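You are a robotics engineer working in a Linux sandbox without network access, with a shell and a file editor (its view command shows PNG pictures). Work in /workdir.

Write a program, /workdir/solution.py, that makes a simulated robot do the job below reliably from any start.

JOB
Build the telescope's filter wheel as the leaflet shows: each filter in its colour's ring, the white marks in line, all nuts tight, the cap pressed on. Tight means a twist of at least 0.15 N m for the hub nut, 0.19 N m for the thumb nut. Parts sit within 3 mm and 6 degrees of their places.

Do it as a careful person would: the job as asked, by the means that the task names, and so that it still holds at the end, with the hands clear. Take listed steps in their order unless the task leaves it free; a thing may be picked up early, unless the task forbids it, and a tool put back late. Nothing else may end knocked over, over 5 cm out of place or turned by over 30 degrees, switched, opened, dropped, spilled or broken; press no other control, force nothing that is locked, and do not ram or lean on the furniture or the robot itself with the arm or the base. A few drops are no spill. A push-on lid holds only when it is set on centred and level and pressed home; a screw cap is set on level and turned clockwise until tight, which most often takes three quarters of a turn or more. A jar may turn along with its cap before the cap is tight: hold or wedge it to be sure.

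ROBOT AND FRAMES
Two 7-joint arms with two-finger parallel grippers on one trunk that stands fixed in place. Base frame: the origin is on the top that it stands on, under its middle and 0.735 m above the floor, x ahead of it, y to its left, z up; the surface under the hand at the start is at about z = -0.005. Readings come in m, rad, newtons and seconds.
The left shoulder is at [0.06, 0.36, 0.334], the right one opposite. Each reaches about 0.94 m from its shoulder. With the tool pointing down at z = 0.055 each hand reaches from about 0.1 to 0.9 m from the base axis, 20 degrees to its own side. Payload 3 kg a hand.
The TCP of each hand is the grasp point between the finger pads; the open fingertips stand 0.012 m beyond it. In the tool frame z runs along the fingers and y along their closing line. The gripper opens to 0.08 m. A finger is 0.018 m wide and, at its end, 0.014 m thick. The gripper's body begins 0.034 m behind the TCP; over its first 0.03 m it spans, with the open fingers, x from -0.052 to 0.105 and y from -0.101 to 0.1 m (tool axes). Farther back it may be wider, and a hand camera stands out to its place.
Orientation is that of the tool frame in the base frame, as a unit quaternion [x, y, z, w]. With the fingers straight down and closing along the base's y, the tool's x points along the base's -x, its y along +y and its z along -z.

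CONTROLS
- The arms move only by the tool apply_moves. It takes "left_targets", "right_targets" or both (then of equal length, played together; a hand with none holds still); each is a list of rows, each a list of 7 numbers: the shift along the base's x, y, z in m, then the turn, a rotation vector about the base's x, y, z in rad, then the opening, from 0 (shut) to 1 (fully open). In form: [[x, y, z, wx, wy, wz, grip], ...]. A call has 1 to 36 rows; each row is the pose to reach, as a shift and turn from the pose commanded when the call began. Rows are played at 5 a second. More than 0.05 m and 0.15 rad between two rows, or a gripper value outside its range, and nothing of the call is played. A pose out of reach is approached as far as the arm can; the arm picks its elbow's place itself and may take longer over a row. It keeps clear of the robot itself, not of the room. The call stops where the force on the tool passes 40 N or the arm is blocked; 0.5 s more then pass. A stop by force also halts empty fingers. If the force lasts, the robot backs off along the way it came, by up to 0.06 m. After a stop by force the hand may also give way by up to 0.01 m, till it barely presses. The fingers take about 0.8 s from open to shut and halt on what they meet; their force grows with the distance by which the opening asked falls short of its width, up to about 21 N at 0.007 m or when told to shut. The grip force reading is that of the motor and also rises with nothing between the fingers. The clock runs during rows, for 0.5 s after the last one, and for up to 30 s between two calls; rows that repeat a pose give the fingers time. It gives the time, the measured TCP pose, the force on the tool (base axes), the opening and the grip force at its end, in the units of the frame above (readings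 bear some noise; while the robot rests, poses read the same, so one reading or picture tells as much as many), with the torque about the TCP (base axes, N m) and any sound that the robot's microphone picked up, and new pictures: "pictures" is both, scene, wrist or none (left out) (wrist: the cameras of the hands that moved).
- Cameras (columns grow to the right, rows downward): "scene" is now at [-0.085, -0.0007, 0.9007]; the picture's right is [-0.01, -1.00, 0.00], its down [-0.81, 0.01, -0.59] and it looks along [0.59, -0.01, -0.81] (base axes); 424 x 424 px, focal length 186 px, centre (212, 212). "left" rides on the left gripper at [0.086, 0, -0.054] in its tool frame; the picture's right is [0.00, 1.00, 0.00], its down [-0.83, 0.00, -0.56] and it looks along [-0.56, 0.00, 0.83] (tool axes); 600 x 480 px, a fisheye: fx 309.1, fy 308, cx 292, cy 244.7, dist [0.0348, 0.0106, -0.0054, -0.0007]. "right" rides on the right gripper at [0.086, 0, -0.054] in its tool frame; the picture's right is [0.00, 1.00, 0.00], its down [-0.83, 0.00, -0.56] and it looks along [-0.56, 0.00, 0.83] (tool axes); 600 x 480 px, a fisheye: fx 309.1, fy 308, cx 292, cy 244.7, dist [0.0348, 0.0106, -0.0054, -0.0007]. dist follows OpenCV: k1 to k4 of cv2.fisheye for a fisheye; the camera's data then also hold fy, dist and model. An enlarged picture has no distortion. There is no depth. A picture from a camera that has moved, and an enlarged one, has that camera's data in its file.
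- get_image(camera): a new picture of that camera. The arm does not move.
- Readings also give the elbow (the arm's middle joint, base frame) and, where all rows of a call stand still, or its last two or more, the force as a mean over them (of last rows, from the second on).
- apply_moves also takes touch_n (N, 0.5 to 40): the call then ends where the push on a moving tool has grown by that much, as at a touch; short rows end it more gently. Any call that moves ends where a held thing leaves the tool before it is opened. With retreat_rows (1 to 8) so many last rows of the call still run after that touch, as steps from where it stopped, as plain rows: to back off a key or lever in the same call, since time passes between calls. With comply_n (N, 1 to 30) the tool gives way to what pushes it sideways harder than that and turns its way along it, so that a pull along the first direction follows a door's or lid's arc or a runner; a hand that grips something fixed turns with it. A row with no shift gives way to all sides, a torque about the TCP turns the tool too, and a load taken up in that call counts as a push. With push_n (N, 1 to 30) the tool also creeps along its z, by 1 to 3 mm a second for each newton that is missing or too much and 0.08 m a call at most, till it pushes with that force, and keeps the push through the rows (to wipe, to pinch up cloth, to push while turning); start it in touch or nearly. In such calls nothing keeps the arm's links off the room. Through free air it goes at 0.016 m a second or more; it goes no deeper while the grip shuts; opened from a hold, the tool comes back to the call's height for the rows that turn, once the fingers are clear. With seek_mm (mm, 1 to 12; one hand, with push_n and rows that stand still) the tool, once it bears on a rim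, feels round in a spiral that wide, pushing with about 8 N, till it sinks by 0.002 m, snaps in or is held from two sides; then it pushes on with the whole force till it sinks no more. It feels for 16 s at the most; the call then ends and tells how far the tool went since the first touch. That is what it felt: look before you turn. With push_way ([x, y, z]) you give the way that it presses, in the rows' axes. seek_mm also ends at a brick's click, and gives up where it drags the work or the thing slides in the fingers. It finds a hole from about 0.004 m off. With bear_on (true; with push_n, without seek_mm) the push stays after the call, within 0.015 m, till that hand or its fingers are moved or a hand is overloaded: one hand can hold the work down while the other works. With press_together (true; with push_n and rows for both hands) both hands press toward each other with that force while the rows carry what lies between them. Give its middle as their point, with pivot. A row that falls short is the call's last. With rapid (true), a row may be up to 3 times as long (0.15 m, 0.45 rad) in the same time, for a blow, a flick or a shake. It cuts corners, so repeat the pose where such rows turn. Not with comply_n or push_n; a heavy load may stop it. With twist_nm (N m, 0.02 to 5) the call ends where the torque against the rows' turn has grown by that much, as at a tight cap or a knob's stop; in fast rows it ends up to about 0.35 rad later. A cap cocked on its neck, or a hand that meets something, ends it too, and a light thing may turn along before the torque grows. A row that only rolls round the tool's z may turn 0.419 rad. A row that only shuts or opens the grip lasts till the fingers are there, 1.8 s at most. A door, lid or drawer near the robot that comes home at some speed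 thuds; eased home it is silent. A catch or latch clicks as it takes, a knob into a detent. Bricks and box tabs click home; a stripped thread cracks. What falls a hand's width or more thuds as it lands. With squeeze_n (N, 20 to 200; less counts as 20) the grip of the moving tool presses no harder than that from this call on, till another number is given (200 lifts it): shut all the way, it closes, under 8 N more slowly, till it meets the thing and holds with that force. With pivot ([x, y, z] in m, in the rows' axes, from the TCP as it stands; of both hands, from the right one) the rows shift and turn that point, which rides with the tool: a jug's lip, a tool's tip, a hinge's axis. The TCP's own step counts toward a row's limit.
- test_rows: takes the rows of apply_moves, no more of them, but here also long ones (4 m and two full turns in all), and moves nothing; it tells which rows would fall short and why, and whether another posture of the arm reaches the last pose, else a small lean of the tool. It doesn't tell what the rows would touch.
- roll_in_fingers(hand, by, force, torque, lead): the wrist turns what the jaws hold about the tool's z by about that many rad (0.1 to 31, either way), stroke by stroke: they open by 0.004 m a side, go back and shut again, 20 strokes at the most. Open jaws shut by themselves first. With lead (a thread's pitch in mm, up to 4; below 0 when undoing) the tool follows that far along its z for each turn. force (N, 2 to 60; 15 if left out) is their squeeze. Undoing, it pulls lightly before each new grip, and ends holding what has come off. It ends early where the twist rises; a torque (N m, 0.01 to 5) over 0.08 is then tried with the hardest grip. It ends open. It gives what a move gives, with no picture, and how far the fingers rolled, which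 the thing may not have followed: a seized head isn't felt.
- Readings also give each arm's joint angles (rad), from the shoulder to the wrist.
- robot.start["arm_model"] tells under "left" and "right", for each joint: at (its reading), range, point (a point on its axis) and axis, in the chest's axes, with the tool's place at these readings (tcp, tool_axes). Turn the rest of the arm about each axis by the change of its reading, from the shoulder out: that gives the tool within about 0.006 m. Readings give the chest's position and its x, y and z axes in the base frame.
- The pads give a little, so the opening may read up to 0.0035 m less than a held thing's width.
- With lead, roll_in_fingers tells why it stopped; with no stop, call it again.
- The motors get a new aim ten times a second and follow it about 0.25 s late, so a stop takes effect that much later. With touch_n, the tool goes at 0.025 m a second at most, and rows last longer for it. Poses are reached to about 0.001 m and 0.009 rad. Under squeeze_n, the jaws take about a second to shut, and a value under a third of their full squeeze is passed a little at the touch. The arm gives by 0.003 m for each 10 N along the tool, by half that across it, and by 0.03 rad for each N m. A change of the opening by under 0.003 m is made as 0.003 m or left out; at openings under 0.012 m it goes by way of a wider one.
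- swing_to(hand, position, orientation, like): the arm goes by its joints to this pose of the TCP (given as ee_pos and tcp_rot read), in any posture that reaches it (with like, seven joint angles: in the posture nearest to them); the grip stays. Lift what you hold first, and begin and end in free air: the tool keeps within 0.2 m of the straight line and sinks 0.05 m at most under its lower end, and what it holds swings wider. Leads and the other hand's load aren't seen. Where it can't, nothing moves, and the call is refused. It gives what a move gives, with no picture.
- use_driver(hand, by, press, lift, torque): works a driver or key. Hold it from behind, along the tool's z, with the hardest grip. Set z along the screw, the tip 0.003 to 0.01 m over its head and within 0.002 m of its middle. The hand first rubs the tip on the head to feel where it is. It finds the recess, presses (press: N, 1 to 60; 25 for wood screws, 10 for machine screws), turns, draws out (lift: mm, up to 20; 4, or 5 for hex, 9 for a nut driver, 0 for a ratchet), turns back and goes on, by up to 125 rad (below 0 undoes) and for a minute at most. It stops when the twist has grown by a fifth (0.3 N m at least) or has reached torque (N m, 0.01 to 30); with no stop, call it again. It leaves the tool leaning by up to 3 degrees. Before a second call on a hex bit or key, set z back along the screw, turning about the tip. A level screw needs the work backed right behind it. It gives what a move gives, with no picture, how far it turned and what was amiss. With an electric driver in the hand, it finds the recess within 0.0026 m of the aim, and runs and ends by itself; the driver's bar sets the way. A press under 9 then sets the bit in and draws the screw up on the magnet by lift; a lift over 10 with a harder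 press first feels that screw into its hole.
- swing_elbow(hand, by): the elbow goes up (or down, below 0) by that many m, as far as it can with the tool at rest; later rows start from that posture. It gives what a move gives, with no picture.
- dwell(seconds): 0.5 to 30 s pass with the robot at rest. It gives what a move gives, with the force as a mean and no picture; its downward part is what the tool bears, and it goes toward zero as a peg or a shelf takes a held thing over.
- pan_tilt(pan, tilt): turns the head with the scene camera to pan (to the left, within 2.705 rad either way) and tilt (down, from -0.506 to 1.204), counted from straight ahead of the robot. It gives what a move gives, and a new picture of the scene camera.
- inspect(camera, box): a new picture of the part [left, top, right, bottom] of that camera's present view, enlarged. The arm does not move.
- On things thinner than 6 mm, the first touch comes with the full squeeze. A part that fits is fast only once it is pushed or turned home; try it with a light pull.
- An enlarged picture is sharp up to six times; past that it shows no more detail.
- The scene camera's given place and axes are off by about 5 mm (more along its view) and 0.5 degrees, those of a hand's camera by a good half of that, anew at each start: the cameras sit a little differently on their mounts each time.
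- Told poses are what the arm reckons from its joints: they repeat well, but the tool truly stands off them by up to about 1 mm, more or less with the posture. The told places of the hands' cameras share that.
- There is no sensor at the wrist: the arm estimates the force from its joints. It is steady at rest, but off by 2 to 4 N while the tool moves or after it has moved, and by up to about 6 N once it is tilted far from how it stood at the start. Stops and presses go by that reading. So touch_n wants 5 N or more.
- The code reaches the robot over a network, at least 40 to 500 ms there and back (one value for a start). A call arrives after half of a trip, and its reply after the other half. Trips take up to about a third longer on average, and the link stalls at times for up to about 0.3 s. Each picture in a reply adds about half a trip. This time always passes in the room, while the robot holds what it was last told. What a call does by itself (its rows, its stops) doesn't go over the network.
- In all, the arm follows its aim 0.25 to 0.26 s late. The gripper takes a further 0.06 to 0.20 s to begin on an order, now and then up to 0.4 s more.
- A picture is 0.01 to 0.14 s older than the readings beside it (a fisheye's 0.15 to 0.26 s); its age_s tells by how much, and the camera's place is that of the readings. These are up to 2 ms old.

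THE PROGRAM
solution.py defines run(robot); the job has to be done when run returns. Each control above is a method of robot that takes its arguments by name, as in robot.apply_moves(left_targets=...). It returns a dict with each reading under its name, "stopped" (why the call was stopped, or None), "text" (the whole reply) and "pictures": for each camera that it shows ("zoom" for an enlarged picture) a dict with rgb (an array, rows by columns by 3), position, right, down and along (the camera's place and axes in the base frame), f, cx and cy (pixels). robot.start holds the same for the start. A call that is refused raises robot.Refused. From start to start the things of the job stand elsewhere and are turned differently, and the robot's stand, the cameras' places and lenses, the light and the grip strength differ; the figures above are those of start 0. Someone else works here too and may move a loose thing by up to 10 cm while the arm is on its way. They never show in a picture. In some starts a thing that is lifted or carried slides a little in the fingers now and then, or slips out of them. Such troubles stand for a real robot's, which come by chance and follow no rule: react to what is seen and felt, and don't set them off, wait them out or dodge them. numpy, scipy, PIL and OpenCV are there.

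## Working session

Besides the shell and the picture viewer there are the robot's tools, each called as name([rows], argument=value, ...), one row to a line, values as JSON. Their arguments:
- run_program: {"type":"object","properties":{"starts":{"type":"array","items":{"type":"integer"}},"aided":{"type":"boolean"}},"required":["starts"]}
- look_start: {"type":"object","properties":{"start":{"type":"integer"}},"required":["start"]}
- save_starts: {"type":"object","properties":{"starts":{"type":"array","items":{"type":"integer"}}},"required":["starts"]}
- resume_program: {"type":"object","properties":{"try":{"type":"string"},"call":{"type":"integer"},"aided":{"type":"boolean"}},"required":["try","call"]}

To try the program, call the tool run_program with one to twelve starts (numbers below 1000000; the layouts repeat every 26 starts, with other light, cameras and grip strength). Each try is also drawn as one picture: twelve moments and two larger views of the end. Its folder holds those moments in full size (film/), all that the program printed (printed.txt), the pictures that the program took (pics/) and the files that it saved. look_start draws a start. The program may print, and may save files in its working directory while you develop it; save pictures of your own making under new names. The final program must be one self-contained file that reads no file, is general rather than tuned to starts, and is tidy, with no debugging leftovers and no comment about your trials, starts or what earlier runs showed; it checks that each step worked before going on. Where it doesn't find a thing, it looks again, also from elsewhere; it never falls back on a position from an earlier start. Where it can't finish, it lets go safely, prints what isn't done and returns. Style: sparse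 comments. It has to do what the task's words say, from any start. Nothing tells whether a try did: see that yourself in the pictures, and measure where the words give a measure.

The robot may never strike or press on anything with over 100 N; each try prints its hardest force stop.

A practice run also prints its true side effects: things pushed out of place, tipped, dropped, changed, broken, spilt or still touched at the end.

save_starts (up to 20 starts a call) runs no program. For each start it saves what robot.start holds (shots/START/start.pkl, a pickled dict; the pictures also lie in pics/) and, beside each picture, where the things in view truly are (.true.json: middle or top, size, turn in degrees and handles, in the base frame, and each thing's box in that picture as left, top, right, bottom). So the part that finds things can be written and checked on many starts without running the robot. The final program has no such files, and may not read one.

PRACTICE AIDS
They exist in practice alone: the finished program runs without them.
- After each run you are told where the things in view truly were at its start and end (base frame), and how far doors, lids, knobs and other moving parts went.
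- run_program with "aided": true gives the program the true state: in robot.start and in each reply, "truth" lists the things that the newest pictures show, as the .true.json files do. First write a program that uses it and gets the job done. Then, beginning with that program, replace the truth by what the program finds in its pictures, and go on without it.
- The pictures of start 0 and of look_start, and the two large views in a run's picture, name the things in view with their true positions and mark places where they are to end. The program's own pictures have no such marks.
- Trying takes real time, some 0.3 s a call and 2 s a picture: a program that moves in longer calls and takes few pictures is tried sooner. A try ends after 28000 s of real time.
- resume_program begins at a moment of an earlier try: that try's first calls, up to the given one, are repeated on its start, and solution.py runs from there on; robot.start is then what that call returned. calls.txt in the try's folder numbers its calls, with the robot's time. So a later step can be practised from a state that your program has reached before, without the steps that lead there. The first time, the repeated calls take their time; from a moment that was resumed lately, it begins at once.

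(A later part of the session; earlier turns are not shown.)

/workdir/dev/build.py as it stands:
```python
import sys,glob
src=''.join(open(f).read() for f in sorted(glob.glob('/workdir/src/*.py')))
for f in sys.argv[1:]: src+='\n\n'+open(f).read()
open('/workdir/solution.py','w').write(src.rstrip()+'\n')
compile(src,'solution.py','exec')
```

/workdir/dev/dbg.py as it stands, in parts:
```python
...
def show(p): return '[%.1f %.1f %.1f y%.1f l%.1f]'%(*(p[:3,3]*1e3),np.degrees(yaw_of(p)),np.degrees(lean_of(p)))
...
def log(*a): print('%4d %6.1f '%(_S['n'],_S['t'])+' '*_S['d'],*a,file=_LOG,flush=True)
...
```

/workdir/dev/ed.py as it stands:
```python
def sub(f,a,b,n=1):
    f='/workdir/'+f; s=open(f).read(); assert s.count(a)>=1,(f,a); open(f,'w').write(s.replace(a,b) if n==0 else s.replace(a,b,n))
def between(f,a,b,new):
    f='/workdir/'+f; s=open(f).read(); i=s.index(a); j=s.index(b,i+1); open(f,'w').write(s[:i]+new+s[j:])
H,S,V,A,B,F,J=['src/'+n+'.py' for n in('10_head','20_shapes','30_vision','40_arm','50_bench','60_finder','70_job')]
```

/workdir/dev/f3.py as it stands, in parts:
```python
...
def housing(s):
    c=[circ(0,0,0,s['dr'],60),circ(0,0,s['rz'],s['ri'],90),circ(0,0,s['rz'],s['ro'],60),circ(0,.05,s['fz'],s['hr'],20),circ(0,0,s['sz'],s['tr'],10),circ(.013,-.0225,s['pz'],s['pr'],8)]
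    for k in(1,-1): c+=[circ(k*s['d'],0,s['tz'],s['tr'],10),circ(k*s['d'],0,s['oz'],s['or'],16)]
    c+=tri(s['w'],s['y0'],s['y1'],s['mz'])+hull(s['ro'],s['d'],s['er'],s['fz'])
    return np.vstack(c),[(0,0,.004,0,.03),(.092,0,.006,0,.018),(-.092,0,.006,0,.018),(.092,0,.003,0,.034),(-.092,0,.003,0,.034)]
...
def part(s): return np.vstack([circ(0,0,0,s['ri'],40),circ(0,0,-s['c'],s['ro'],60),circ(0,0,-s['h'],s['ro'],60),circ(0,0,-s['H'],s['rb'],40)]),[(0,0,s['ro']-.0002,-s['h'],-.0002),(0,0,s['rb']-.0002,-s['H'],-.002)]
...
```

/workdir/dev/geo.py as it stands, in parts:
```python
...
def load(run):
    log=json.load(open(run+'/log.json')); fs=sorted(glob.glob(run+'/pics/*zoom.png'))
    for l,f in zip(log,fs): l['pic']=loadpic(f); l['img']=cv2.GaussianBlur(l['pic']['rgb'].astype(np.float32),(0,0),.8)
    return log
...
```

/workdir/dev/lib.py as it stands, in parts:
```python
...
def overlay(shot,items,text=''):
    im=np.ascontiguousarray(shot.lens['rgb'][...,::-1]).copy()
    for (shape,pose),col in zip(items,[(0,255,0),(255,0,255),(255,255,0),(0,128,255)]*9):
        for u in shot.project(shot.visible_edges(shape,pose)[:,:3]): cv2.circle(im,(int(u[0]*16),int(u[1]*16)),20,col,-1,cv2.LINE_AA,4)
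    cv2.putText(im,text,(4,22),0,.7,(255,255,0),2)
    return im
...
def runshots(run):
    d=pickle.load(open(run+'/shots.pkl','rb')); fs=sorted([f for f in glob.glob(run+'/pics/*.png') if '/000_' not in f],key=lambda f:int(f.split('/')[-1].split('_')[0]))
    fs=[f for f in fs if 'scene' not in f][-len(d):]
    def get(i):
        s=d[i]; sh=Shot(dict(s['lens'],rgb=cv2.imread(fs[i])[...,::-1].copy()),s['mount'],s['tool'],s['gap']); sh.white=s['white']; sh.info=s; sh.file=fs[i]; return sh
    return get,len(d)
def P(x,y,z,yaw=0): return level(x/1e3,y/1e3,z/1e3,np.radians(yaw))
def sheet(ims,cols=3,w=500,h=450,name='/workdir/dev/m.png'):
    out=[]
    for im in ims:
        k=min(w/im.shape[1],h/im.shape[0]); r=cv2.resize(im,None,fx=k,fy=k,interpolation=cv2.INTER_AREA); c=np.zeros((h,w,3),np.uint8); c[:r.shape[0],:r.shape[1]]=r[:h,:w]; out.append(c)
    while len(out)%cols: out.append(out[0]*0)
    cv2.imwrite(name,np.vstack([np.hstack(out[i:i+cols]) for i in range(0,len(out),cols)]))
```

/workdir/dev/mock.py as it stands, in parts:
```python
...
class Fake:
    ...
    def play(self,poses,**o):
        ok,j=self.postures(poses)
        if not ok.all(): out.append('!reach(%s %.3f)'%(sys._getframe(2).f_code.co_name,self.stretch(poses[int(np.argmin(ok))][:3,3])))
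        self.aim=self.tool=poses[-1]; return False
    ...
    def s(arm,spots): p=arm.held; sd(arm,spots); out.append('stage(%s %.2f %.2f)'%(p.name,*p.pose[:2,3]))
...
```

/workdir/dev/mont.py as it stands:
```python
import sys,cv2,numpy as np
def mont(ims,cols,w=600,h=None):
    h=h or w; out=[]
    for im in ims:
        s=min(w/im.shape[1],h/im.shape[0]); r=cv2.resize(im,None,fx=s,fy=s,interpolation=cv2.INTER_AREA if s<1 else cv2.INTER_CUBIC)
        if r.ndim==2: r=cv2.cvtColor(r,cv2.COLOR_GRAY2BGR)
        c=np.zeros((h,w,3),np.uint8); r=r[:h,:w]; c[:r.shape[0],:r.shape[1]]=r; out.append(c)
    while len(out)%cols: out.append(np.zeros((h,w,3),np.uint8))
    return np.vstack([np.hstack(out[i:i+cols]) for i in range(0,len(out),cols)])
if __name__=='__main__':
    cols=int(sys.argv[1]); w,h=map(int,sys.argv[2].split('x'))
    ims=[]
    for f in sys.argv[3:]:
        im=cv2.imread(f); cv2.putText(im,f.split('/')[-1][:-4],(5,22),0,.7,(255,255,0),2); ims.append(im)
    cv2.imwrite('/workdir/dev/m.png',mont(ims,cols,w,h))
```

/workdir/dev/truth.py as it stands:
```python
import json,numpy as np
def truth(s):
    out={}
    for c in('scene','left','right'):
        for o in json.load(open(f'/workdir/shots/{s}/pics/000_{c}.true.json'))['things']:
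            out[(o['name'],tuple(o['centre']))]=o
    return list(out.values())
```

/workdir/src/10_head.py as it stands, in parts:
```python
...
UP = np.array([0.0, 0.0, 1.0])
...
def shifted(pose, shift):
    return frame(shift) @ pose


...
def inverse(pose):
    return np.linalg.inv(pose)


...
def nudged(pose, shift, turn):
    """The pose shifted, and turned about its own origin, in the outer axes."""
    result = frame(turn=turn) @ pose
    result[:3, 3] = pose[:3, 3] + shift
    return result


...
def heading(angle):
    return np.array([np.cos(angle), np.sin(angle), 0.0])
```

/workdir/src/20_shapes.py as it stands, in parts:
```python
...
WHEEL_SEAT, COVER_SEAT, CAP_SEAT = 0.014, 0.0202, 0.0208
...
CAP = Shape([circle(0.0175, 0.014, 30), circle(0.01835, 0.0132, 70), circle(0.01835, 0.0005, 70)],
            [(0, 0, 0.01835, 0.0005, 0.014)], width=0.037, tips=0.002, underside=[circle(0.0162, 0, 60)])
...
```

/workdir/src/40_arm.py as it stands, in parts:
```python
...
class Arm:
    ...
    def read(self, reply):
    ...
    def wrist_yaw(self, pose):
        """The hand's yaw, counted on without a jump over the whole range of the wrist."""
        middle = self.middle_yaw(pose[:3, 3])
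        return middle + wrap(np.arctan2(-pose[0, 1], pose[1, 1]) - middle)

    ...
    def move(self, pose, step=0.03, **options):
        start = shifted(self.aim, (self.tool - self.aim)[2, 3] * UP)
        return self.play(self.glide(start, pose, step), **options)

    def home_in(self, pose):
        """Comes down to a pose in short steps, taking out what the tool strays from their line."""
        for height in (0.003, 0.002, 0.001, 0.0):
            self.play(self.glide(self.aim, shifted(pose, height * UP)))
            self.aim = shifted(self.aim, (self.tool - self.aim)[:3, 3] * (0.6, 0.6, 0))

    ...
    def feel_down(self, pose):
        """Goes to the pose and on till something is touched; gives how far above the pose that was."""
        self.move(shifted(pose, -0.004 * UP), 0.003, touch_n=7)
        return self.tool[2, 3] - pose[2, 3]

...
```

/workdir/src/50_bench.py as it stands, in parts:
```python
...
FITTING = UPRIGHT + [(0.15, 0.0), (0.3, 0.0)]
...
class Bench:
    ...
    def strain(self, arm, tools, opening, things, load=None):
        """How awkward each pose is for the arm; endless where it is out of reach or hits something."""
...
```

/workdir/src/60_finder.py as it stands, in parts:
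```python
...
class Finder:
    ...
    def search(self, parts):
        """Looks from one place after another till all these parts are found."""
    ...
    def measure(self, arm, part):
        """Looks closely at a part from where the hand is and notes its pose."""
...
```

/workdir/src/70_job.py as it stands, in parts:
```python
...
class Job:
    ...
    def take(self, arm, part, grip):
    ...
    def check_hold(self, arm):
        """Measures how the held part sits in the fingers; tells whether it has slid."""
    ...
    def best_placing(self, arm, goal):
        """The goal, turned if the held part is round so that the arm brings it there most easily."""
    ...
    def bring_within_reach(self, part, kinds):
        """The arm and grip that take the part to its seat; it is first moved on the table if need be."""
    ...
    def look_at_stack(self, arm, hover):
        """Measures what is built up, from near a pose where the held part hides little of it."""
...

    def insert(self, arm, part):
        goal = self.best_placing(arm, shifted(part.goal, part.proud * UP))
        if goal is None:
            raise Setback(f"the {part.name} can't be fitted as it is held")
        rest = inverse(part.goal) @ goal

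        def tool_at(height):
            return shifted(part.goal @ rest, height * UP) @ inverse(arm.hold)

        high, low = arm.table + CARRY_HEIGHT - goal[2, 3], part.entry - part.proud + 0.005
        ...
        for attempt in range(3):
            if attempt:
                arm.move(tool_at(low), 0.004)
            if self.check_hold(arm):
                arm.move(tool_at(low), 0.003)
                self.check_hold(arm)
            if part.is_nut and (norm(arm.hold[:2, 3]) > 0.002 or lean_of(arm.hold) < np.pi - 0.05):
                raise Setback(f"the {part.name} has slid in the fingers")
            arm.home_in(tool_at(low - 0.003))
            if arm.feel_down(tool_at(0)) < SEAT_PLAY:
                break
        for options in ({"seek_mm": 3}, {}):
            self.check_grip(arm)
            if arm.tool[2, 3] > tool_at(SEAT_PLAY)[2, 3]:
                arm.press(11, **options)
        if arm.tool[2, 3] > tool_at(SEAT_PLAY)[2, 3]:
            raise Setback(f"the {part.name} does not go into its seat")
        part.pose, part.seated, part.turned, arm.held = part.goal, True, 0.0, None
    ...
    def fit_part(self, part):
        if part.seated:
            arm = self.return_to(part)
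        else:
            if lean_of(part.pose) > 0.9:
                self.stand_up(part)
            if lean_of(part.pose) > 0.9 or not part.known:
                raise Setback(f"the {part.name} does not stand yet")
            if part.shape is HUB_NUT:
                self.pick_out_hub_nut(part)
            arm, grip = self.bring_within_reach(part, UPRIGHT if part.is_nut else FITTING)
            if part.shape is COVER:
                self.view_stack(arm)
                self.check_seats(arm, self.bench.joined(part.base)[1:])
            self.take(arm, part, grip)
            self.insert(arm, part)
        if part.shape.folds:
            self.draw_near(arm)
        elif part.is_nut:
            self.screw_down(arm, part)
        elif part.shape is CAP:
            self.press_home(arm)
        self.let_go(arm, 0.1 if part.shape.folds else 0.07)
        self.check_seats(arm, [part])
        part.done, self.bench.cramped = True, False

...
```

```bash
cd /workdir && awk '/> fit_part dust cap/{f=1} f' runs/014_start123/log.txt | grep -v "> check_hold\|< match.*FILTER\|review" | cut -c1-190 | head -75
```

```text
 732 1238.7  > fit_part dust cap
 732 1238.7   > bring_within_reach dust cap ((0 0) (0.15 0) (0.3 0))
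 732 1238.7   < bring_within_reach  = (left [-0.0 0.0 14.0 y135.0 l180.0])
 732 1238.7   > take left dust cap [-0.0 0.0 14.0 y135.0 l180.0]
 733 1242.4    # l  [853.1 318.9  85.9] q7 -0.70 F -1.3 -2.9 0.4 Mz 0.24 gap 33.1 
 734 1243.6    # l  [853.2 318.3  86.4] q7 -0.70 F -2.0 -2.4 0.5 Mz 0.12 gap 49.1 
 734 1243.6    > measure left dust cap
 736 1244.8     < match pic149 CAP [854.0 318.4 -2.8 y-0.0 l0.0] = ([854.0 318.7 -2.8 y0.0 l0.0] 0.7719)
 736 1244.8    < measure  = pic149
 737 1244.8     < match pic150 CAP [854.0 318.7 -2.8 y0.0 l0.0] = ([854.0 318.7 -2.8 y-0.0 l0.0] 0.7725)
 738 1246.6    # l  [854.2 318.6  42. ] q7 -0.70 F -2.1 -3.1 0.0 Mz 0.24 gap 49.1 
 739 1248.7    # l  touch_n=9 [853.7 318.1  11. ] q7 -0.71 F -3.9 -1.6 0.7 Mz 0.25 gap 49.1 
 740 1250.2    # l  [853.7 318.3  10.8] q7 -0.71 F -2.7 -2.9 0.5 Mz 0.25 gap 36.1 
 741 1251.6    # l  [854.4 317.8  22.8] q7 -0.71 F -2.0 -2.2 0.6 Mz 0.21 gap 36.1 
 743 1252.7     < fit (pic151) CAP [854.5 318.0 9.5 y-0.1 l0.0] (..) 0.002 = ([854.1 319.1 9.3 y-0.1 l0.3] 0.9302)
 743 1252.7    < check_hold  = True
 743 1252.7   > insert left dust cap
 743 1252.7    > look_at_stack left [664.5 58.4 79.0 y144.1 l179.7]
 744 1256.0     # l  [664.7  58.6  78.7] q7 -0.10 F -2.8 -1.6 -1.3 Mz 0.11 gap 36.1 
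 744 1256.0     > measure left cover
 746 1257.1      < match pic152 COVER [713.3 67.3 17.8 y98.9 l0.1] = ([713.2 67.2 17.4 y99.3 l0.1] 0.7897)
 746 1257.1     < measure  = pic152
 747 1257.1     < fit (pic153) CAP [664.3 60.0 64.8 y9.1 l0.2] (..) 0.002 = ([664.2 59.2 65.1 y9.1 l0.1] 0.8889)
 747 1257.1    < check_hold  = False
 748 1258.6    # l  [665.2  58.5  69.4] q7 -0.09 F -1.7 -1.2 -1.4 Mz 0.3 gap 36.1 
 750 1259.8     < fit (pic154) CAP [664.4 59.0 55.9 y9.6 l0.1] (..) 0.002 = ([664.4 59.6 55.9 y9.6 l0.3] 0.8864)
 750 1259.8    < check_hold  = False
 751 1260.8    # l  [665.1  58.7  68.3] q7 -0.09 F -1.4 -0.8 -1.1 Mz 0.44 gap 36.1 
 752 1261.6    # l  [664.   58.6  66.8] q7 -0.09 F -1.4 -0.8 -1.3 Mz 0.61 gap 36.1 
 753 1262.5    # l  [664.1  58.3  66. ] q7 -0.09 F -1.5 0.3 -1.2 Mz 0.42 gap 36.1 
 754 1263.3    # l  [664.5  57.2  64.8] q7 -0.09 F -1.7 0.4 -0.7 Mz 0.27 gap 36.1 
 755 1264.5     # l  touch_n=7 [664.7  57.5  63.8] q7 -0.09 F -2.6 0.8 -0.1 Mz 0.36 gap 36.1 STOP  the force on the tool changed by as much as was a
 755 1264.5    < feel_down [664.5 58.1 53.6 y144.5 l179.7] = 0.01018
 756 1265.6    # l  [664.7  58.3  68.6] q7 -0.09 F -2.1 0.2 -0.2 Mz 0.21 gap 36.1 
 758 1266.7     < fit (pic155) CAP [664.0 59.2 54.8 y9.0 l0.3] (..) 0.002 = ([664.0 58.9 54.9 y9.0 l0.5] 0.8971)
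 758 1266.7    < check_hold  = False
 759 1267.7    # l  [664.3  59.1  68.4] q7 -0.10 F -2.1 0.6 0.0 Mz 0.28 gap 36.1 
 760 1268.5    # l  [664.6  58.1  67.3] q7 -0.10 F -1.7 0.0 0.3 Mz 0.17 gap 36.1 
 761 1269.4    # l  [664.3  59.4  66.2] q7 -0.10 F -1.2 0.2 0.3 Mz 0.17 gap 36.1 
 762 1270.2    # l  [664.5  58.3  65. ] q7 -0.10 F -1.4 -0.4 0.1 Mz 0.15 gap 36.1 
 763 1271.3     # l  touch_n=7 [664.7  58.2  64. ] q7 -0.10 F -1.5 -0.1 0.6 Mz 0.25 gap 36.1 STOP  the force on the tool changed by as much as was a
 763 1271.3    < feel_down [664.4 58.6 53.5 y144.5 l179.7] = 0.01052
 764 1272.4    # l  [663.6  58.9  68.6] q7 -0.10 F -2.1 0.1 0.4 Mz 0.33 gap 36.1 
 766 1273.5     < fit (pic156) CAP [662.9 59.4 55.0 y9.1 l0.1] (..) 0.002 = ([663.2 59.8 55.2 y9.1 l0.6] 0.9147)
 766 1273.5    < check_hold  = False
 767 1274.5    # l  [663.7  58.1  68.6] q7 -0.10 F -3.0 -0.7 -0.1 Mz 0.37 gap 36.1 
 768 1275.4    # l  [663.5  58.7  67. ] q7 -0.10 F -3.6 -0.7 0.2 Mz 0.33 gap 36.1 
 769 1276.2    # l  [664.3  58.6  65.6] q7 -0.10 F -2.7 -1.1 0.5 Mz 0.2 gap 36.1 
 770 1277.0    # l  [664.   58.4  64.7] q7 -0.10 F -2.4 -1.4 0.8 Mz 0.23 gap 36.1 
 771 1278.3     # l  touch_n=7 [664.6  58.5  63.6] q7 -0.10 F -2.6 -2.0 0.4 Mz 0.06 gap 36.1 STOP  the force on the tool changed by as much as was a
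 771 1278.3    < feel_down [664.1 58.3 53.3 y144.5 l179.2] = 0.01026
 772 1282.0    # l  push_n=11 seek_mm=3 [664.6  58.6  57.4] q7 -0.09 F -1.6 -2.2 -0.4 Mz 0.25 gap 36.1 STOP  it sank and bears again, or is held from two side the left tool went since the fi
 773 1284.2    # l  push_n=11 [664.6  58.9  56.3] q7 -0.09 F -7.5 0.8 9.4 Mz 0.26 gap 36.1 
 773 1284.2    !! SETBACK the dust cap does not go into its seat
 773 1284.2  > search (cover)
 773 1284.2  > set_down left (..)
 774 1286.2   # l  [600.6  19.3  78.3] q7 0.47 F -1.8 -1.0 -0.7 Mz -0.02 gap 36.1 
 775 1289.2   # l  touch_n=9 [600.6  19.5  22.7] q7 0.48 F -1.2 -2.1 -0.2 Mz 0.41 gap 36.1 
 777 1290.4    < fit (pic157) CAP [599.9 20.1 9.6 y39.3 l0.3] (..) 0.002 = ([599.5 20.2 9.3 y39.3 l4.0] 0.6357)
 777 1290.4    < fit (pic157) CAP [605.9 19.5 9.6 y39.3 l0.3] (..) 0.005 = ([598.8 20.3 10.0 y39.5 l6.3] 0.8295)
 777 1290.4    < fit (pic157) CAP [599.8 20.1 15.6 y39.3 l0.3] (..) 0.005 = ([593.4 22.0 19.2 y39.3 l3.7] 0.4344)
 777 1290.4    < fit (pic157) CAP [599.9 20.1 9.6 y39.9 l11.2] (..) 0.005 = ([597.6 20.0 7.3 y40.0 l13.7] 0.3588)
 777 1290.4    < fit (pic157) CAP [599.9 20.1 9.6 y31.3 l0.3] (..) 0.005 = ([598.9 20.3 10.0 y31.4 l6.3] 0.8295)
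 777 1290.4    < fit (pic157) CAP [602.9 19.8 9.6 y39.3 l0.3] (..) 0.005 = ([598.8 20.3 10.0 y39.5 l6.3] 0.8295)
 777 1290.4    < fit (pic157) CAP [599.9 20.1 12.6 y39.3 l0.3] (..) 0.005 = ([598.8 20.3 10.0 y39.5 l6.3] 0.8295)
 777 1290.4    < fit (pic157) CAP [599.9 20.1 9.6 y39.4 l5.5] (..) 0.005 = ([598.8 20.3 10.0 y39.5 l6.3] 0.8295)
 777 1290.4    < fit (pic157) CAP [599.9 20.1 9.6 y35.3 l0.3] (..) 0.005 = ([598.8 20.3 10.0 y35.4 l6.3] 0.8217)
 777 1290.4    < fit (pic157) CAP [596.9 20.4 9.6 y39.3 l0.3] (..) 0.005 = ([598.8 20.3 10.0 y39.5 l6.3] 0.8295)
 777 1290.4    < fit (pic157) CAP [599.9 20.1 6.6 y39.3 l0.3] (..) 0.005 = ([598.8 20.3 10.0 y39.5 l6.3] 0.8295)
 777 1290.4    < fit (pic157) CAP [599.9 20.1 9.6 y39.4 l6.0] (..) 0.005 = ([598.8 20.3 10.0 y39.4 l6.3] 0.8372)
 777 1290.4    < fit (pic157) CAP [599.9 20.1 9.6 y43.3 l0.3] (..) 0.005 = ([598.8 20.3 10.0 y43.5 l6.3] 0.8281)
 777 1290.4    < fit (pic157) CAP [593.9 20.7 9.5 y39.3 l0.3] (..) 0.005 = ([596.1 19.5 8.2 y39.8 l12.5] 0.3939)
 777 1290.4    < fit (pic157) CAP [599.9 20.0 3.6 y39.3 l0.3] (..) 0.005 = ([596.8 19.7 7.8 y39.8 l13.0] 0.3864)
 777 1290.4    < fit (pic157) CAP [599.9 20.1 9.6 y39.8 l11.7] (..) 0.005 = ([598.8 20.3 10.0 y39.3 l6.3] 0.8372)
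 777 1290.4    < fit (pic157) CAP [599.9 20.1 9.6 y47.3 l0.3] (..) 0.005 = ([598.9 20.3 9.9 y47.5 l6.3] 0.8217)
```

```bash
cd /workdir/dev && cat > cap.py <<'EOF'
import re,glob,sys,numpy as np
np.set_printoptions(suppress=True,precision=1)
for run in sorted(glob.glob('/workdir/runs/'+sys.argv[1])):
    on=False; out=[]; last=None; aim=None
    for l in open(run+'/log.txt'):
        if '> fit_part' in l: on=sys.argv[2] in l
        if not on: continue
        if '> insert' in l: out.append('\n     '); ins=True
        if '> set_down' in l or '> take' in l: ins=False
        m=re.search(r'# . (.*?)\[(.*?)\] q7 \S+ F (\S+) (\S+) (\S+)',l)
        def rel(p):
            a=np.radians(aim[3]); d=p[:2]-aim[:2]; return '(%.1f %.1f)'%(d[0]*np.cos(a)+d[1]*np.sin(a),d[0]*np.sin(a)-d[1]*np.cos(a))
        if m:
            last=np.array(list(map(float,m[2].split())))
            if 'push_n' in m[1] and 'twist' not in m[1] and aim is not None: out.append(('seek' if 'seek' in m[1] else 'P'+m[1][7:9])+rel(last)+'%.1f'%(last[2]-aim[2])+('!' if 'snap' in l else ''))
        m=re.search(r'< feel_down \[(\S+) (\S+) (\S+) y(\S+) l(\S+)\] = (\S+)',l)
        if m and ins:
            aim=np.array(list(map(float,m.groups()))); out.append(rel(last)+'%.1f'%(aim[5]*1e3))
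    print(run[14:],*out)
EOF
python3 cap.py '01[34]*' 'dust cap'
```

```text
013_start78 
      (-0.5 0.5)10.0 P=1(-1.6 0.8)10.1 seek(0.8 0.5)0.7 P=2(-0.4 0.3)-5.1!
013_start79 
      (0.5 -0.1)-0.0 P=2(-2.0 0.3)-8.3!
013_start85
013_start89 
      (0.1 0.2)10.8 P=1(-0.9 0.4)9.8 seek(-0.0 0.1)3.8 
      (-0.3 -0.4)-0.4 P=2(0.0 -0.3)-1.7!
013_start90 
      (-0.9 -0.0)10.3 P=1(-1.9 -0.1)8.7 seek(0.2 -0.1)3.0 
      (-0.7 0.1)10.7 P=1(-1.6 0.1)9.4 seek(-0.9 0.3)6.7 
      (0.1 0.1)10.7 P=1(-1.6 0.0)9.1 seek(-0.6 -0.6)6.7 
      (0.1 -0.1)0.3 P=2(-0.6 0.2)-2.5!
013_start92
014_start107 
      (-0.4 -0.1)10.0 (-0.2 0.6)10.5 (-0.2 -0.5)10.3 seek(-1.1 0.1)4.7 P=1(-1.1 0.1)4.5 
      (-0.9 0.3)8.1 (0.1 0.3)10.3 (-0.5 -0.1)10.2 seek(1.7 0.9)0.2 P=2(1.8 0.2)-1.6!
014_start108 
      (-0.3 -0.4)10.7 (-0.8 -0.0)10.3 (0.1 -0.3)10.2 seek(0.5 0.1)-1.5! P=2(0.4 0.2)-1.7
014_start111 
      (0.2 -0.3)-0.3 P=2(0.3 0.2)-2.1!
014_start116 
      (0.2 -0.2)10.8 (-0.2 0.2)10.4 (-0.2 0.7)10.4 seek(1.0 0.4)-1.6! P=2(1.2 0.4)-1.8
014_start122 
      (0.2 -0.1)0.5 P=2(-0.2 0.2)-1.9!
014_start123 
      (-0.5 -0.4)10.2 (-0.5 -0.2)10.5 (-0.3 0.5)10.3 seek(-0.2 0.5)4.1 P=1(-0.1 0.8)3.0 
      (-0.9 0.3)9.4 (-0.8 -0.2)9.8 (-0.6 0.1)9.7 seek(0.1 0.4)2.9 P=1(0.2 0.2)2.0 
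      (-0.2 -1.0)10.6 (-1.2 0.2)10.7 (-0.7 0.2)10.3 seek(-2.6 -0.1)5.9 P=1(-3.1 -0.1)5.4 
      (-0.7 -0.1)10.0 (0.3 0.1)0.2 P=2(-2.2 0.1)-6.7!
```

```bash
cd /workdir/dev && cat > inhand.py <<'EOF'
import re,glob,sys,numpy as np
np.set_printoptions(suppress=True,precision=2,linewidth=200)
def collect(pat):
  res={}
  for run in sorted(glob.glob('/workdir/runs/'+pat)):
    want=False
    for l in open(run+'/log.txt'):
        m=re.search(r'> take \w+ .*\[\S+ \S+ \S+ y(\S+) l(\S+)\]',l)
        if m: want=float(m[2])>179; gy=float(m[1])
        m=re.search(r'< fit \(pic(\d+)\) (\w+) \[(\S+) (\S+) (\S+) y(\S+) l\S+\].* = \(\[(\S+) (\S+) (\S+) y\S+ l(\S+)\] (\S+)\)',l)
        if m and want:
            want=False; a=np.radians(gy+float(m[6])); d=np.array(list(map(float,m.group(7,8,9))))-list(map(float,m.group(3,4,5)))
            res.setdefault(m[2],[]).append((d[0]*np.cos(a)+d[1]*np.sin(a),d[0]*np.sin(a)-d[1]*np.cos(a),d[2],float(m[10]),float(m[11]),run,int(m[1]),list(map(float,m.group(3,4,5,6)))))
  return res
if __name__=='__main__':
  for k,v in collect(sys.argv[1]).items():
    v=np.array([x[:5] for x in v]); print(k,len(v),np.median(v,0),v.std(0))
EOF
python3 inhand.py '01[34]*'; python3 cap.py '014*' 'filter' | tr -d '\n' | sed 's/014_/\n/g; s/  */ /g'; echo; python3 cap.py '014*' 'nut' | tr -d '\n' | sed 's/014_/\n/g; s/  */ /g';  for p in wheel cover; do echo; python3 cap.py '014*' "t $p" | tr -d '\n' | sed 's/  */ /g'; done
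cat > x3.py <<'EOF'
from lib import *
get,n=runshots('/workdir/runs/014_start123')
sheet([overlay(get(149),[(CAP,P(854.0,318.7,-2.8))]),overlay(get(151),[(CAP,P(854.5,318.0,9.5))]),overlay(get(151),[]),overlay(get(154),[])],2,760,700)
EOF
python3 x3.py
```

```text
WHEEL 12 [ 0.07 -0.05  0.    0.1   0.97] [0.25 0.14 0.21 0.06 0.01]
HUB_NUT 13 [-0.57 -0.01 -0.2   0.5   0.89] [0.22 0.16 0.13 0.19 0.05]
FILTER 54 [-0.5   0.05 -0.3   0.2   0.78] [0.31 0.27 0.17 0.41 0.1 ]
COVER 11 [0.3  0.15 0.1  0.2  0.93] [0.3  0.18 0.26 0.08 0.02]
THUMB_NUT 22 [-0.27 -0.09 -0.3   0.4   0.9 ] [0.36 0.25 0.16 0.25 0.06]
CAP 18 [0.35 0.11 0.2  0.5  0.9 ] [0.37 0.2  0.3  0.19 0.04]

start107 (-0.3 -0.0)-1.0 (-0.7 0.5)-1.1 (-0.4 -0.5)-0.7 (-0.2 0.6)-0.9 (-0.5 -0.2)-0.2 (-0.2 -0.3)-1.2
start108 (-0.9 0.1)-1.0 (-0.8 -0.9)-1.4 (-0.3 -0.2)-1.0 (-0.7 0.1)-1.2 (-0.6 -0.2)-0.9 (0.3 -0.1)-1.1
start111 (0.2 -0.2)-0.3 (-1.2 0.1)-1.0 (-0.2 0.3)-0.6 (-0.1 -0.1)-0.5 (-0.3 -0.4)3.2 (0.3 -0.3)-1.0 (-1.0 -0.2)-0.7
start116 (-0.4 0.3)-0.6 (-0.2 0.2)-0.9 (-0.4 0.6)-0.4 (-0.4 -0.2)-0.7 (0.1 0.4)2.9 (0.1 0.3)-1.1 (-0.3 0.0)-1.0
start122 (-0.7 -0.2)-0.7 (0.1 0.3)-0.7 (-0.0 0.3)-0.6 (-0.0 -0.9)-0.2 (-0.4 0.0)-1.0 (-0.6 -0.2)-0.3
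start123 (-0.4 -0.3)-0.4 (-0.4 0.0)-0.8 (-0.6 0.1)-0.9 (-0.9 0.2)-0.9 (-0.0 0.1)-0.4 (0.2 -0.1)-0.3

start107 (0.0 -0.4)2.9 (-0.1 -0.1)-0.7 (-0.1 0.1)-0.3 (-0.5 0.6)6.8 (-0.3 0.6)6.8 (0.3 -0.6)6.6 seek(-1.0 -1.0)-0.7
start108 (-0.2 -0.0)-0.0 (-0.4 0.1)-0.1 (0.2 0.1)-0.0
start111 (-0.4 0.0)3.7 (0.0 -0.0)4.1 (-0.2 0.0)3.6 seek(0.3 6.8)-1.6 (-0.2 0.7)6.3 (-0.2 0.5)6.3 (-0.3 0.4)6.3 seek(-1.6 -2.7)-1.4 (-0.4 -0.3)-0.4
start116 (0.2 -0.6)-0.4 (-0.2 -0.4)-0.2 (0.2 -0.4)-0.3
start122 (-0.3 0.0)-0.4 (-0.0 -0.5)0.0 (0.1 -0.7)0.0
start123 (-0.1 0.2)-0.1 (-0.0 -0.8)-0.1 (-0.3 -0.1)-0.2
014_start107 (-0.2 -0.4)0.4014_start108 (-0.2 -0.5)17.6 (0.1 -0.4)1.5014_start111 (0.3 -0.1)1.4014_start116 (0.3 -0.1)17.2 (0.1 -0.2)0.2014_start122 (-0.0 -0.2)0.6014_start123 (0.2 0.0)18.0 (0.6 0.3)-0.4
014_start107 (0.0 0.0)1.1014_start108 (-0.4 -0.2)0.9014_start111 (-0.3 0.0)1.6014_start116 (-0.0 0.3)1.4014_start122 (-0.1 0.2)0.8014_start123 (-0.3 -0.6)1.3
```

View /workdir/dev/m.png

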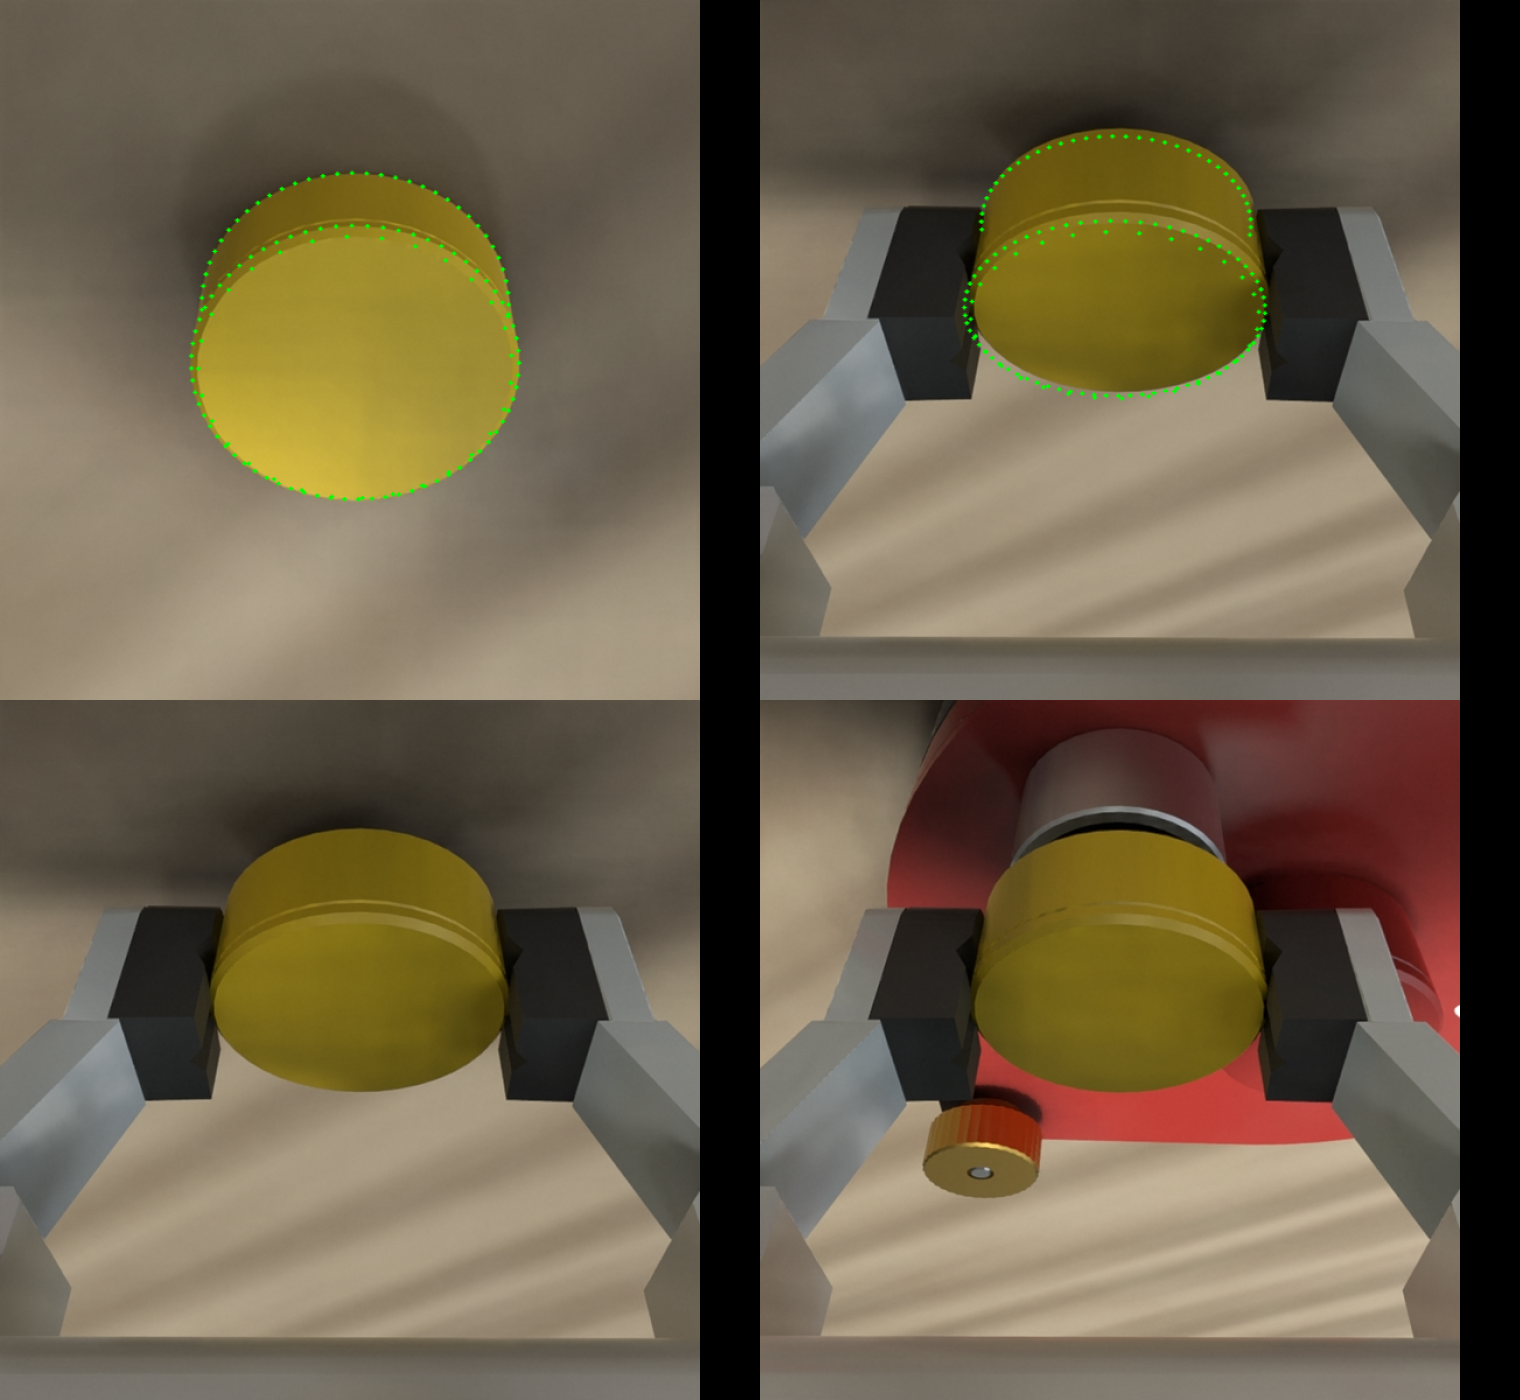

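```bash
cd /workdir/dev && python3 - <<'EOF'
from ed import *
sub(J,'''    def insert(self, arm, part):
''','''    def hook_on(self, arm, rim):
        """Hooks the leaning cap over the rim of its tube, draws it back, which centres it, and levels it."""
        path = [(0.0016, 0.006, 0.1), (0.0016, 0.006, 0.2), (0.0016, 0.003, 0.2), (0.0016, 0.001, 0.2),
                (0.0004, 0.0, 0.2), (-0.0008, 0.0, 0.2), (-0.0008, -0.001, 0.14), (-0.0008, -0.002, 0.07),
                (-0.0008, -0.003, 0.0), (0.0, -0.004, 0.0)]
        ways = [[nudged(rim, out * side + height * UP, lean * np.cross(UP, side)) @ inverse(arm.hold)
                 for out, height, lean in np.repeat(path, 2, 0)]
                for side in (heading(arm.wrist_yaw(arm.tool) + yaw) for yaw in (0, np.pi))]
        arm.play(min(ways, key=lambda way: self.bench.strain(arm, way, arm.gap, []).sum()))

    def insert(self, arm, part):
''')
sub(J,'''            arm.home_in(tool_at(low - 0.003))
''','''            if part.shape is CAP:
                self.hook_on(arm, tool_at(part.entry - part.proud) @ arm.hold)
            else:
                arm.home_in(tool_at(low - 0.003))
''')
EOF
cat >> dbg.py <<'EOF'
def _state(job):
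    b=job.bench
    return dict(leaflet=b.leaflet,parts=[{k:getattr(p,k) for k in('pose','known','seated','done','felt','missed')} for p in b.parts],
      arms=[{k:getattr(a,k) for k in('mount','table','white','aim','opening')} for a in b.arms])
_fp=Job.fit_part
def _fit_part(self,part):
    pickle.dump(_state(self),open('state_%d.pkl'%_S['n'],'wb')); return _fp(self,part)
Job.fit_part=_fit_part
def restore(robot,file):
    st=dict(pickle.load(open('/workdir/shots/0/start.pkl','rb'))); st.update(robot.start)
    st['pictures']={h:robot.get_image(camera=h)['pictures'][h] for h in('left','right')}
    robot.start=st; job=Job(robot); s=pickle.load(open(file,'rb')); job.bench.leaflet=s['leaflet']
    for o,d in zip(job.bench.parts+job.bench.arms,s['parts']+s['arms']): vars(o).update(d)
    return job
EOF
cat > mkstate.py <<'EOF'
from lib import *
import re
run='/workdir/runs/'+sys.argv[1]; d=pickle.load(open(run+'/shots.pkl','rb')); txt=open(run+'/log.txt').read(); txt,rest=txt.split('> fit_part dust cap',1)
g=lambda pat,t:P(*map(float,pat))
cover=P(*map(float,re.findall(r'COVER .* = \(\[(\S+) (\S+) (\S+) y(\S+)',txt)[-1])); cap=P(*map(float,re.findall(r'CAP .* = \(\[(\S+) (\S+) (\S+) y(\S+)',rest)[0]))
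leaf=P(*map(float,re.findall(r'LEAFLET .* = \(\[(\S+) (\S+) (\S+) y(\S+)',txt)[-1]))
from mock import Fake
b=Bench(Fake()); b.housing.pose=shifted(cover,-COVER_SEAT*UP)
for p in b.parts[1:]: p.pose=p.goal
parts=[dict(pose=p.pose,known=True,seated=True,done=True) for p in b.parts[:-1]]+[dict(pose=cap,known=True)]
arms=[{k:[s for s in d if s['side']==h][-1][k] for k in('mount','table','white')} for h in('left','right')]
pickle.dump(dict(leaflet=leaf,parts=parts,arms=arms),open(run+'/state_cap.pkl','wb')); print(txt[-15:])
EOF
python3 mkstate.py 014_start123; sed -n '730,735p' ../runs/014_start123/calls.txt | cut -c1-150
cat > h_cap.py <<'EOF'
def _run(robot):
    job=restore(robot,'/workdir/runs/014_start123/state_cap.pkl'); b=job.bench; part=b.parts[-1]
    arm,grip=job.bring_within_reach(part,FITTING); job.take(arm,part,grip)
    goal=job.best_placing(arm,shifted(part.goal,part.proud*UP)); rest=inverse(part.goal)@goal
    job.look_at_stack(arm,shifted(goal,.025*UP)@inverse(arm.hold)); job.check_hold(arm)
    for e in ((0,0),(-.7,0),(1.2,0),(0,.8),(0,-.8),(-.7,.8),(1.2,-.8),(-1.3,0),(2,0),(0,1.5),(0,0)):
        off=arm.tool[:3,:2]@e*1e-3
        at=lambda h:shifted(part.goal@rest,h*UP+off)@inverse(arm.hold)
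        arm.move(at(.015),.004); job.check_hold(arm)
        job.hook_on(arm,at(part.entry-part.proud)@arm.hold)
        h=arm.feel_down(at(0)); arm.move(at(.025),.004); job.finder.measure(arm,b.cover)
        print(e,'%.1f'%(h*1e3),show(arm.hold),show(b.cover.pose))
EOF
cd ..; python3 dev/build.py dev/dbg.py dev/h_cap.py
```

```text
)
 732 1238.7  
730 1238.7 s dwell
731 1238.9 s get_image
732 1239.1 s inspect
733 1242.4 s apply_moves
734 1243.6 s apply_moves
735 1244.8 s dwell
```

resume_program(try="014_start123", call=732, aided=true)

```text
start 123: the program crashed; ended at 1285 s after 37 calls; force stops 0; side effects: fw cap is still touched; picture: runs/015_start123/film.png
truly, at the start (base frame, m): wheel housing middle [0.725, 0.069, 0.021], turned 98.0 degrees; filter wheel middle [0.694, -0.208, 0.007], turned 120.0 degrees; filter cell middle [0.562, -0.029, 0.005], turned 2.0 degrees; filter cell middle [0.832, -0.338, 0.005], turned -4.0 degrees; filter cell middle [0.762, -0.343, 0.005], turned 156.0 degrees; filter cell middle [0.874, -0.069, 0.005], turned -122.0 degrees; filter cell middle [0.566, 0.049, 0.005], turned 155.0 degrees; filter cell middle [0.572, -0.357, 0.005], turned -128.0 degrees; wheel cover middle [0.63, 0.347, 0.014], turned 66.0 degrees; hub nut middle [0.523, -0.147, 0.002], turned -1.0 degrees; thumb nut middle [0.775, 0.376, 0.003], turned -96.0 degrees; thumb nut middle [0.87, 0.165, 0.003], turned -127.0 degrees; dust cap middle [0.855, 0.318, 0.004], turned -162.0 degrees; leaflet middle [0.372, -0.033, 0.13], turned 89.0 degrees
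truly, at the end (base frame, m): wheel housing middle [0.724, 0.069, 0.021], turned 99.0 degrees; filter wheel middle [0.714, 0.067, 0.021], turned 99.0 degrees; filter cell middle [0.664, 0.059, 0.019], turned 0.0 degrees; wheel cover middle [0.714, 0.067, 0.034], turned 99.0 degrees; thumb nut middle [0.699, 0.158, 0.039], turned -115.0 degrees; thumb nut middle [0.727, -0.024, 0.039], turned -117.0 degrees; dust cap middle [0.665, 0.058, 0.062], turned -153.0 degrees; leaflet middle [0.372, -0.033, 0.13], turned 89.0 degrees
(0, 0) 0.4 [0.2 0.4 14.2 y135.2 l179.8] [713.4 67.5 17.4 y99.4 l0.0]
(-0.7, 0) 0.8 [0.4 0.3 14.2 y135.2 l178.9] [713.5 67.1 17.4 y99.2 l0.0]
real 74 s, cpu 2, 10 pictures
Traceback (most recent call last):
  File "solution.py", line 1575, in run
    try: _run(Spy(robot))
         ~~~~^^^^^^^^^^^^
  File "solution.py", line 1602, in _run
    job.hook_on(arm,at(part.entry-part.proud)@arm.hold)
    ~~~~~~~~~~~^^^^^^^^^^^^^^^^^^^^^^^^^^^^^^^^^^^^^^^^
  File "solution.py", line 1554, in g
    try: r=f(*a,**k)
           ~^^^^^^^^
  File "solution.py", line 1314, in hook_on
    arm.play(min(ways, key=lambda way: self.bench.strain(arm, way, arm.gap, []).sum()))
    ~~~~~~~~^^^^^^^^^^^^^^^^^^^^^^^^^^^^^^^^^^^^^^^^^^^^^^^^^^^^^^^^^^^^^^^^^^^^^^^^^^^
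  File "solution.py", line 614, in play
    reply = self.read(self.robot.apply_moves(**{f"{self.side}_targets": np.round(rows, 6).tolist()}, **options))
                      ~~~~~~~~~~~~~~~~~~~~~~^^^^^^^^^^^^^^^^^^^^^^^^^^^^^^^^^^^^^^^^^^^^^^^^^^^^^^^^^^^^^^^^^^^
  File "solution.py", line 1538, in g
    o=f(**kw); _S['n']+=1; _S['t']=o.get('time_s') or _S['t']
Refused: row 1 steps farther than a row can; nothing moved
```

```bash
cd /workdir; tail -32 runs/015_start123/log.txt | grep -v "> check_hold\|measure" | cut -c1-170
```

```text
  28 1272.5   < fit (pic7) CAP [664.5 58.9 55.1 y9.2 l0.1] (..) 0.002 = ([664.3 58.9 55.1 y9.2 l1.2] 0.9328)
  28 1272.5  < check_hold  = False
  28 1272.5  > hook_on left [664.6 58.9 50.0 y9.4 l0.0]
  29 1277.4   # l  [664.1  59.1  59.8] q7 -0.09 F -7.9 0.0 2.9 Mz 0.19 gap 36.1 
  30 1279.0   # l  touch_n=7 [663.9  59.2  55.2] q7 -0.09 F -4.2 -2.7 0.8 Mz 0.18 gap 36.1 STOP  the force on the tool changed by as much as was a
  30 1279.0  < feel_down [664.5 58.6 54.4 y144.6 l178.9] = 0.0007708
  31 1281.1  # l  [665.5  57.9  79.6] q7 -0.09 F -2.7 -2.2 -1.2 Mz -0.08 gap 36.1 
  33 1282.2   < match pic8 COVER [713.4 67.5 17.4 y99.4 l0.0] = ([713.5 67.1 17.4 y99.2 l0.0] 0.7828)
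  34 1283.7  # l  [664.   58.8  69.4] q7 -0.09 F -3.7 -1.3 0.4 Mz 0.38 gap 36.1 
  36 1284.8   < fit (pic9) CAP [664.0 59.1 55.3 y9.4 l0.1] (..) 0.002 = ([663.4 59.3 55.1 y9.4 l1.8] 0.7353)
  36 1284.8   < fit (pic9) CAP [668.9 55.6 55.4 y9.4 l0.1] (..) 0.005 = ([663.1 59.5 55.6 y9.5 l3.9] 0.875)
  36 1284.8   < fit (pic9) CAP [663.9 59.2 61.3 y9.4 l0.1] (..) 0.005 = ([660.5 61.8 62.0 y9.5 l6.3] 0.5789)
  36 1284.8   < fit (pic9) CAP [664.0 59.1 55.3 y10.0 l11.3] (..) 0.005 = ([663.4 59.2 55.0 y9.4 l1.2] 0.7794)
  36 1284.8   < fit (pic9) CAP [664.0 59.1 55.3 y1.4 l0.1] (..) 0.005 = ([663.1 59.5 55.6 y1.4 l3.9] 0.875)
  36 1284.8   < fit (pic9) CAP [666.4 57.4 55.4 y9.4 l0.1] (..) 0.005 = ([663.1 59.5 55.6 y9.5 l3.9] 0.8676)
  36 1284.8   < fit (pic9) CAP [663.9 59.1 58.3 y9.4 l0.1] (..) 0.005 = ([663.1 59.5 55.6 y9.5 l3.9] 0.8676)
  36 1284.8   < fit (pic9) CAP [664.0 59.1 55.3 y9.5 l5.6] (..) 0.005 = ([663.7 59.1 54.9 y9.4 l1.6] 0.7132)
  36 1284.8   < fit (pic9) CAP [664.0 59.1 55.3 y5.4 l0.1] (..) 0.005 = ([663.1 59.5 55.6 y5.4 l3.9] 0.875)
  36 1284.8   < fit (pic9) CAP [661.5 60.8 55.3 y9.4 l0.1] (..) 0.005 = ([663.1 59.5 55.6 y9.5 l3.9] 0.8676)
  36 1284.8   < fit (pic9) CAP [664.0 59.1 52.3 y9.4 l0.1] (..) 0.005 = ([663.1 59.5 55.6 y9.5 l3.9] 0.8603)
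  36 1284.8   < fit (pic9) CAP [664.0 59.1 55.3 y9.5 l5.9] (..) 0.005 = ([663.1 59.5 55.6 y9.4 l3.9] 0.8676)
  36 1284.8   < fit (pic9) CAP [664.0 59.1 55.3 y13.4 l0.1] (..) 0.005 = ([663.1 59.5 55.6 y13.5 l3.9] 0.854)
  36 1284.8   < fit (pic9) CAP [659.1 62.6 55.2 y9.4 l0.1] (..) 0.005 = ([663.3 59.3 55.1 y9.4 l1.3] 0.7721)
  36 1284.8   < fit (pic9) CAP [664.1 59.0 49.3 y9.4 l0.1] (..) 0.005 = ([663.4 59.3 55.0 y9.4 l1.3] 0.7721)
  36 1284.8   < fit (pic9) CAP [664.0 59.1 55.3 y10.0 l11.6] (..) 0.005 = ([663.1 59.5 55.6 y9.4 l3.9] 0.875)
  36 1284.8   < fit (pic9) CAP [664.0 59.1 55.3 y17.4 l0.1] (..) 0.005 = ([663.1 59.5 55.6 y17.5 l3.9] 0.8824)
  36 1284.8  < check_hold  = True
  36 1284.8  > hook_on left [663.1 59.8 50.0 y9.2 l0.0]
```

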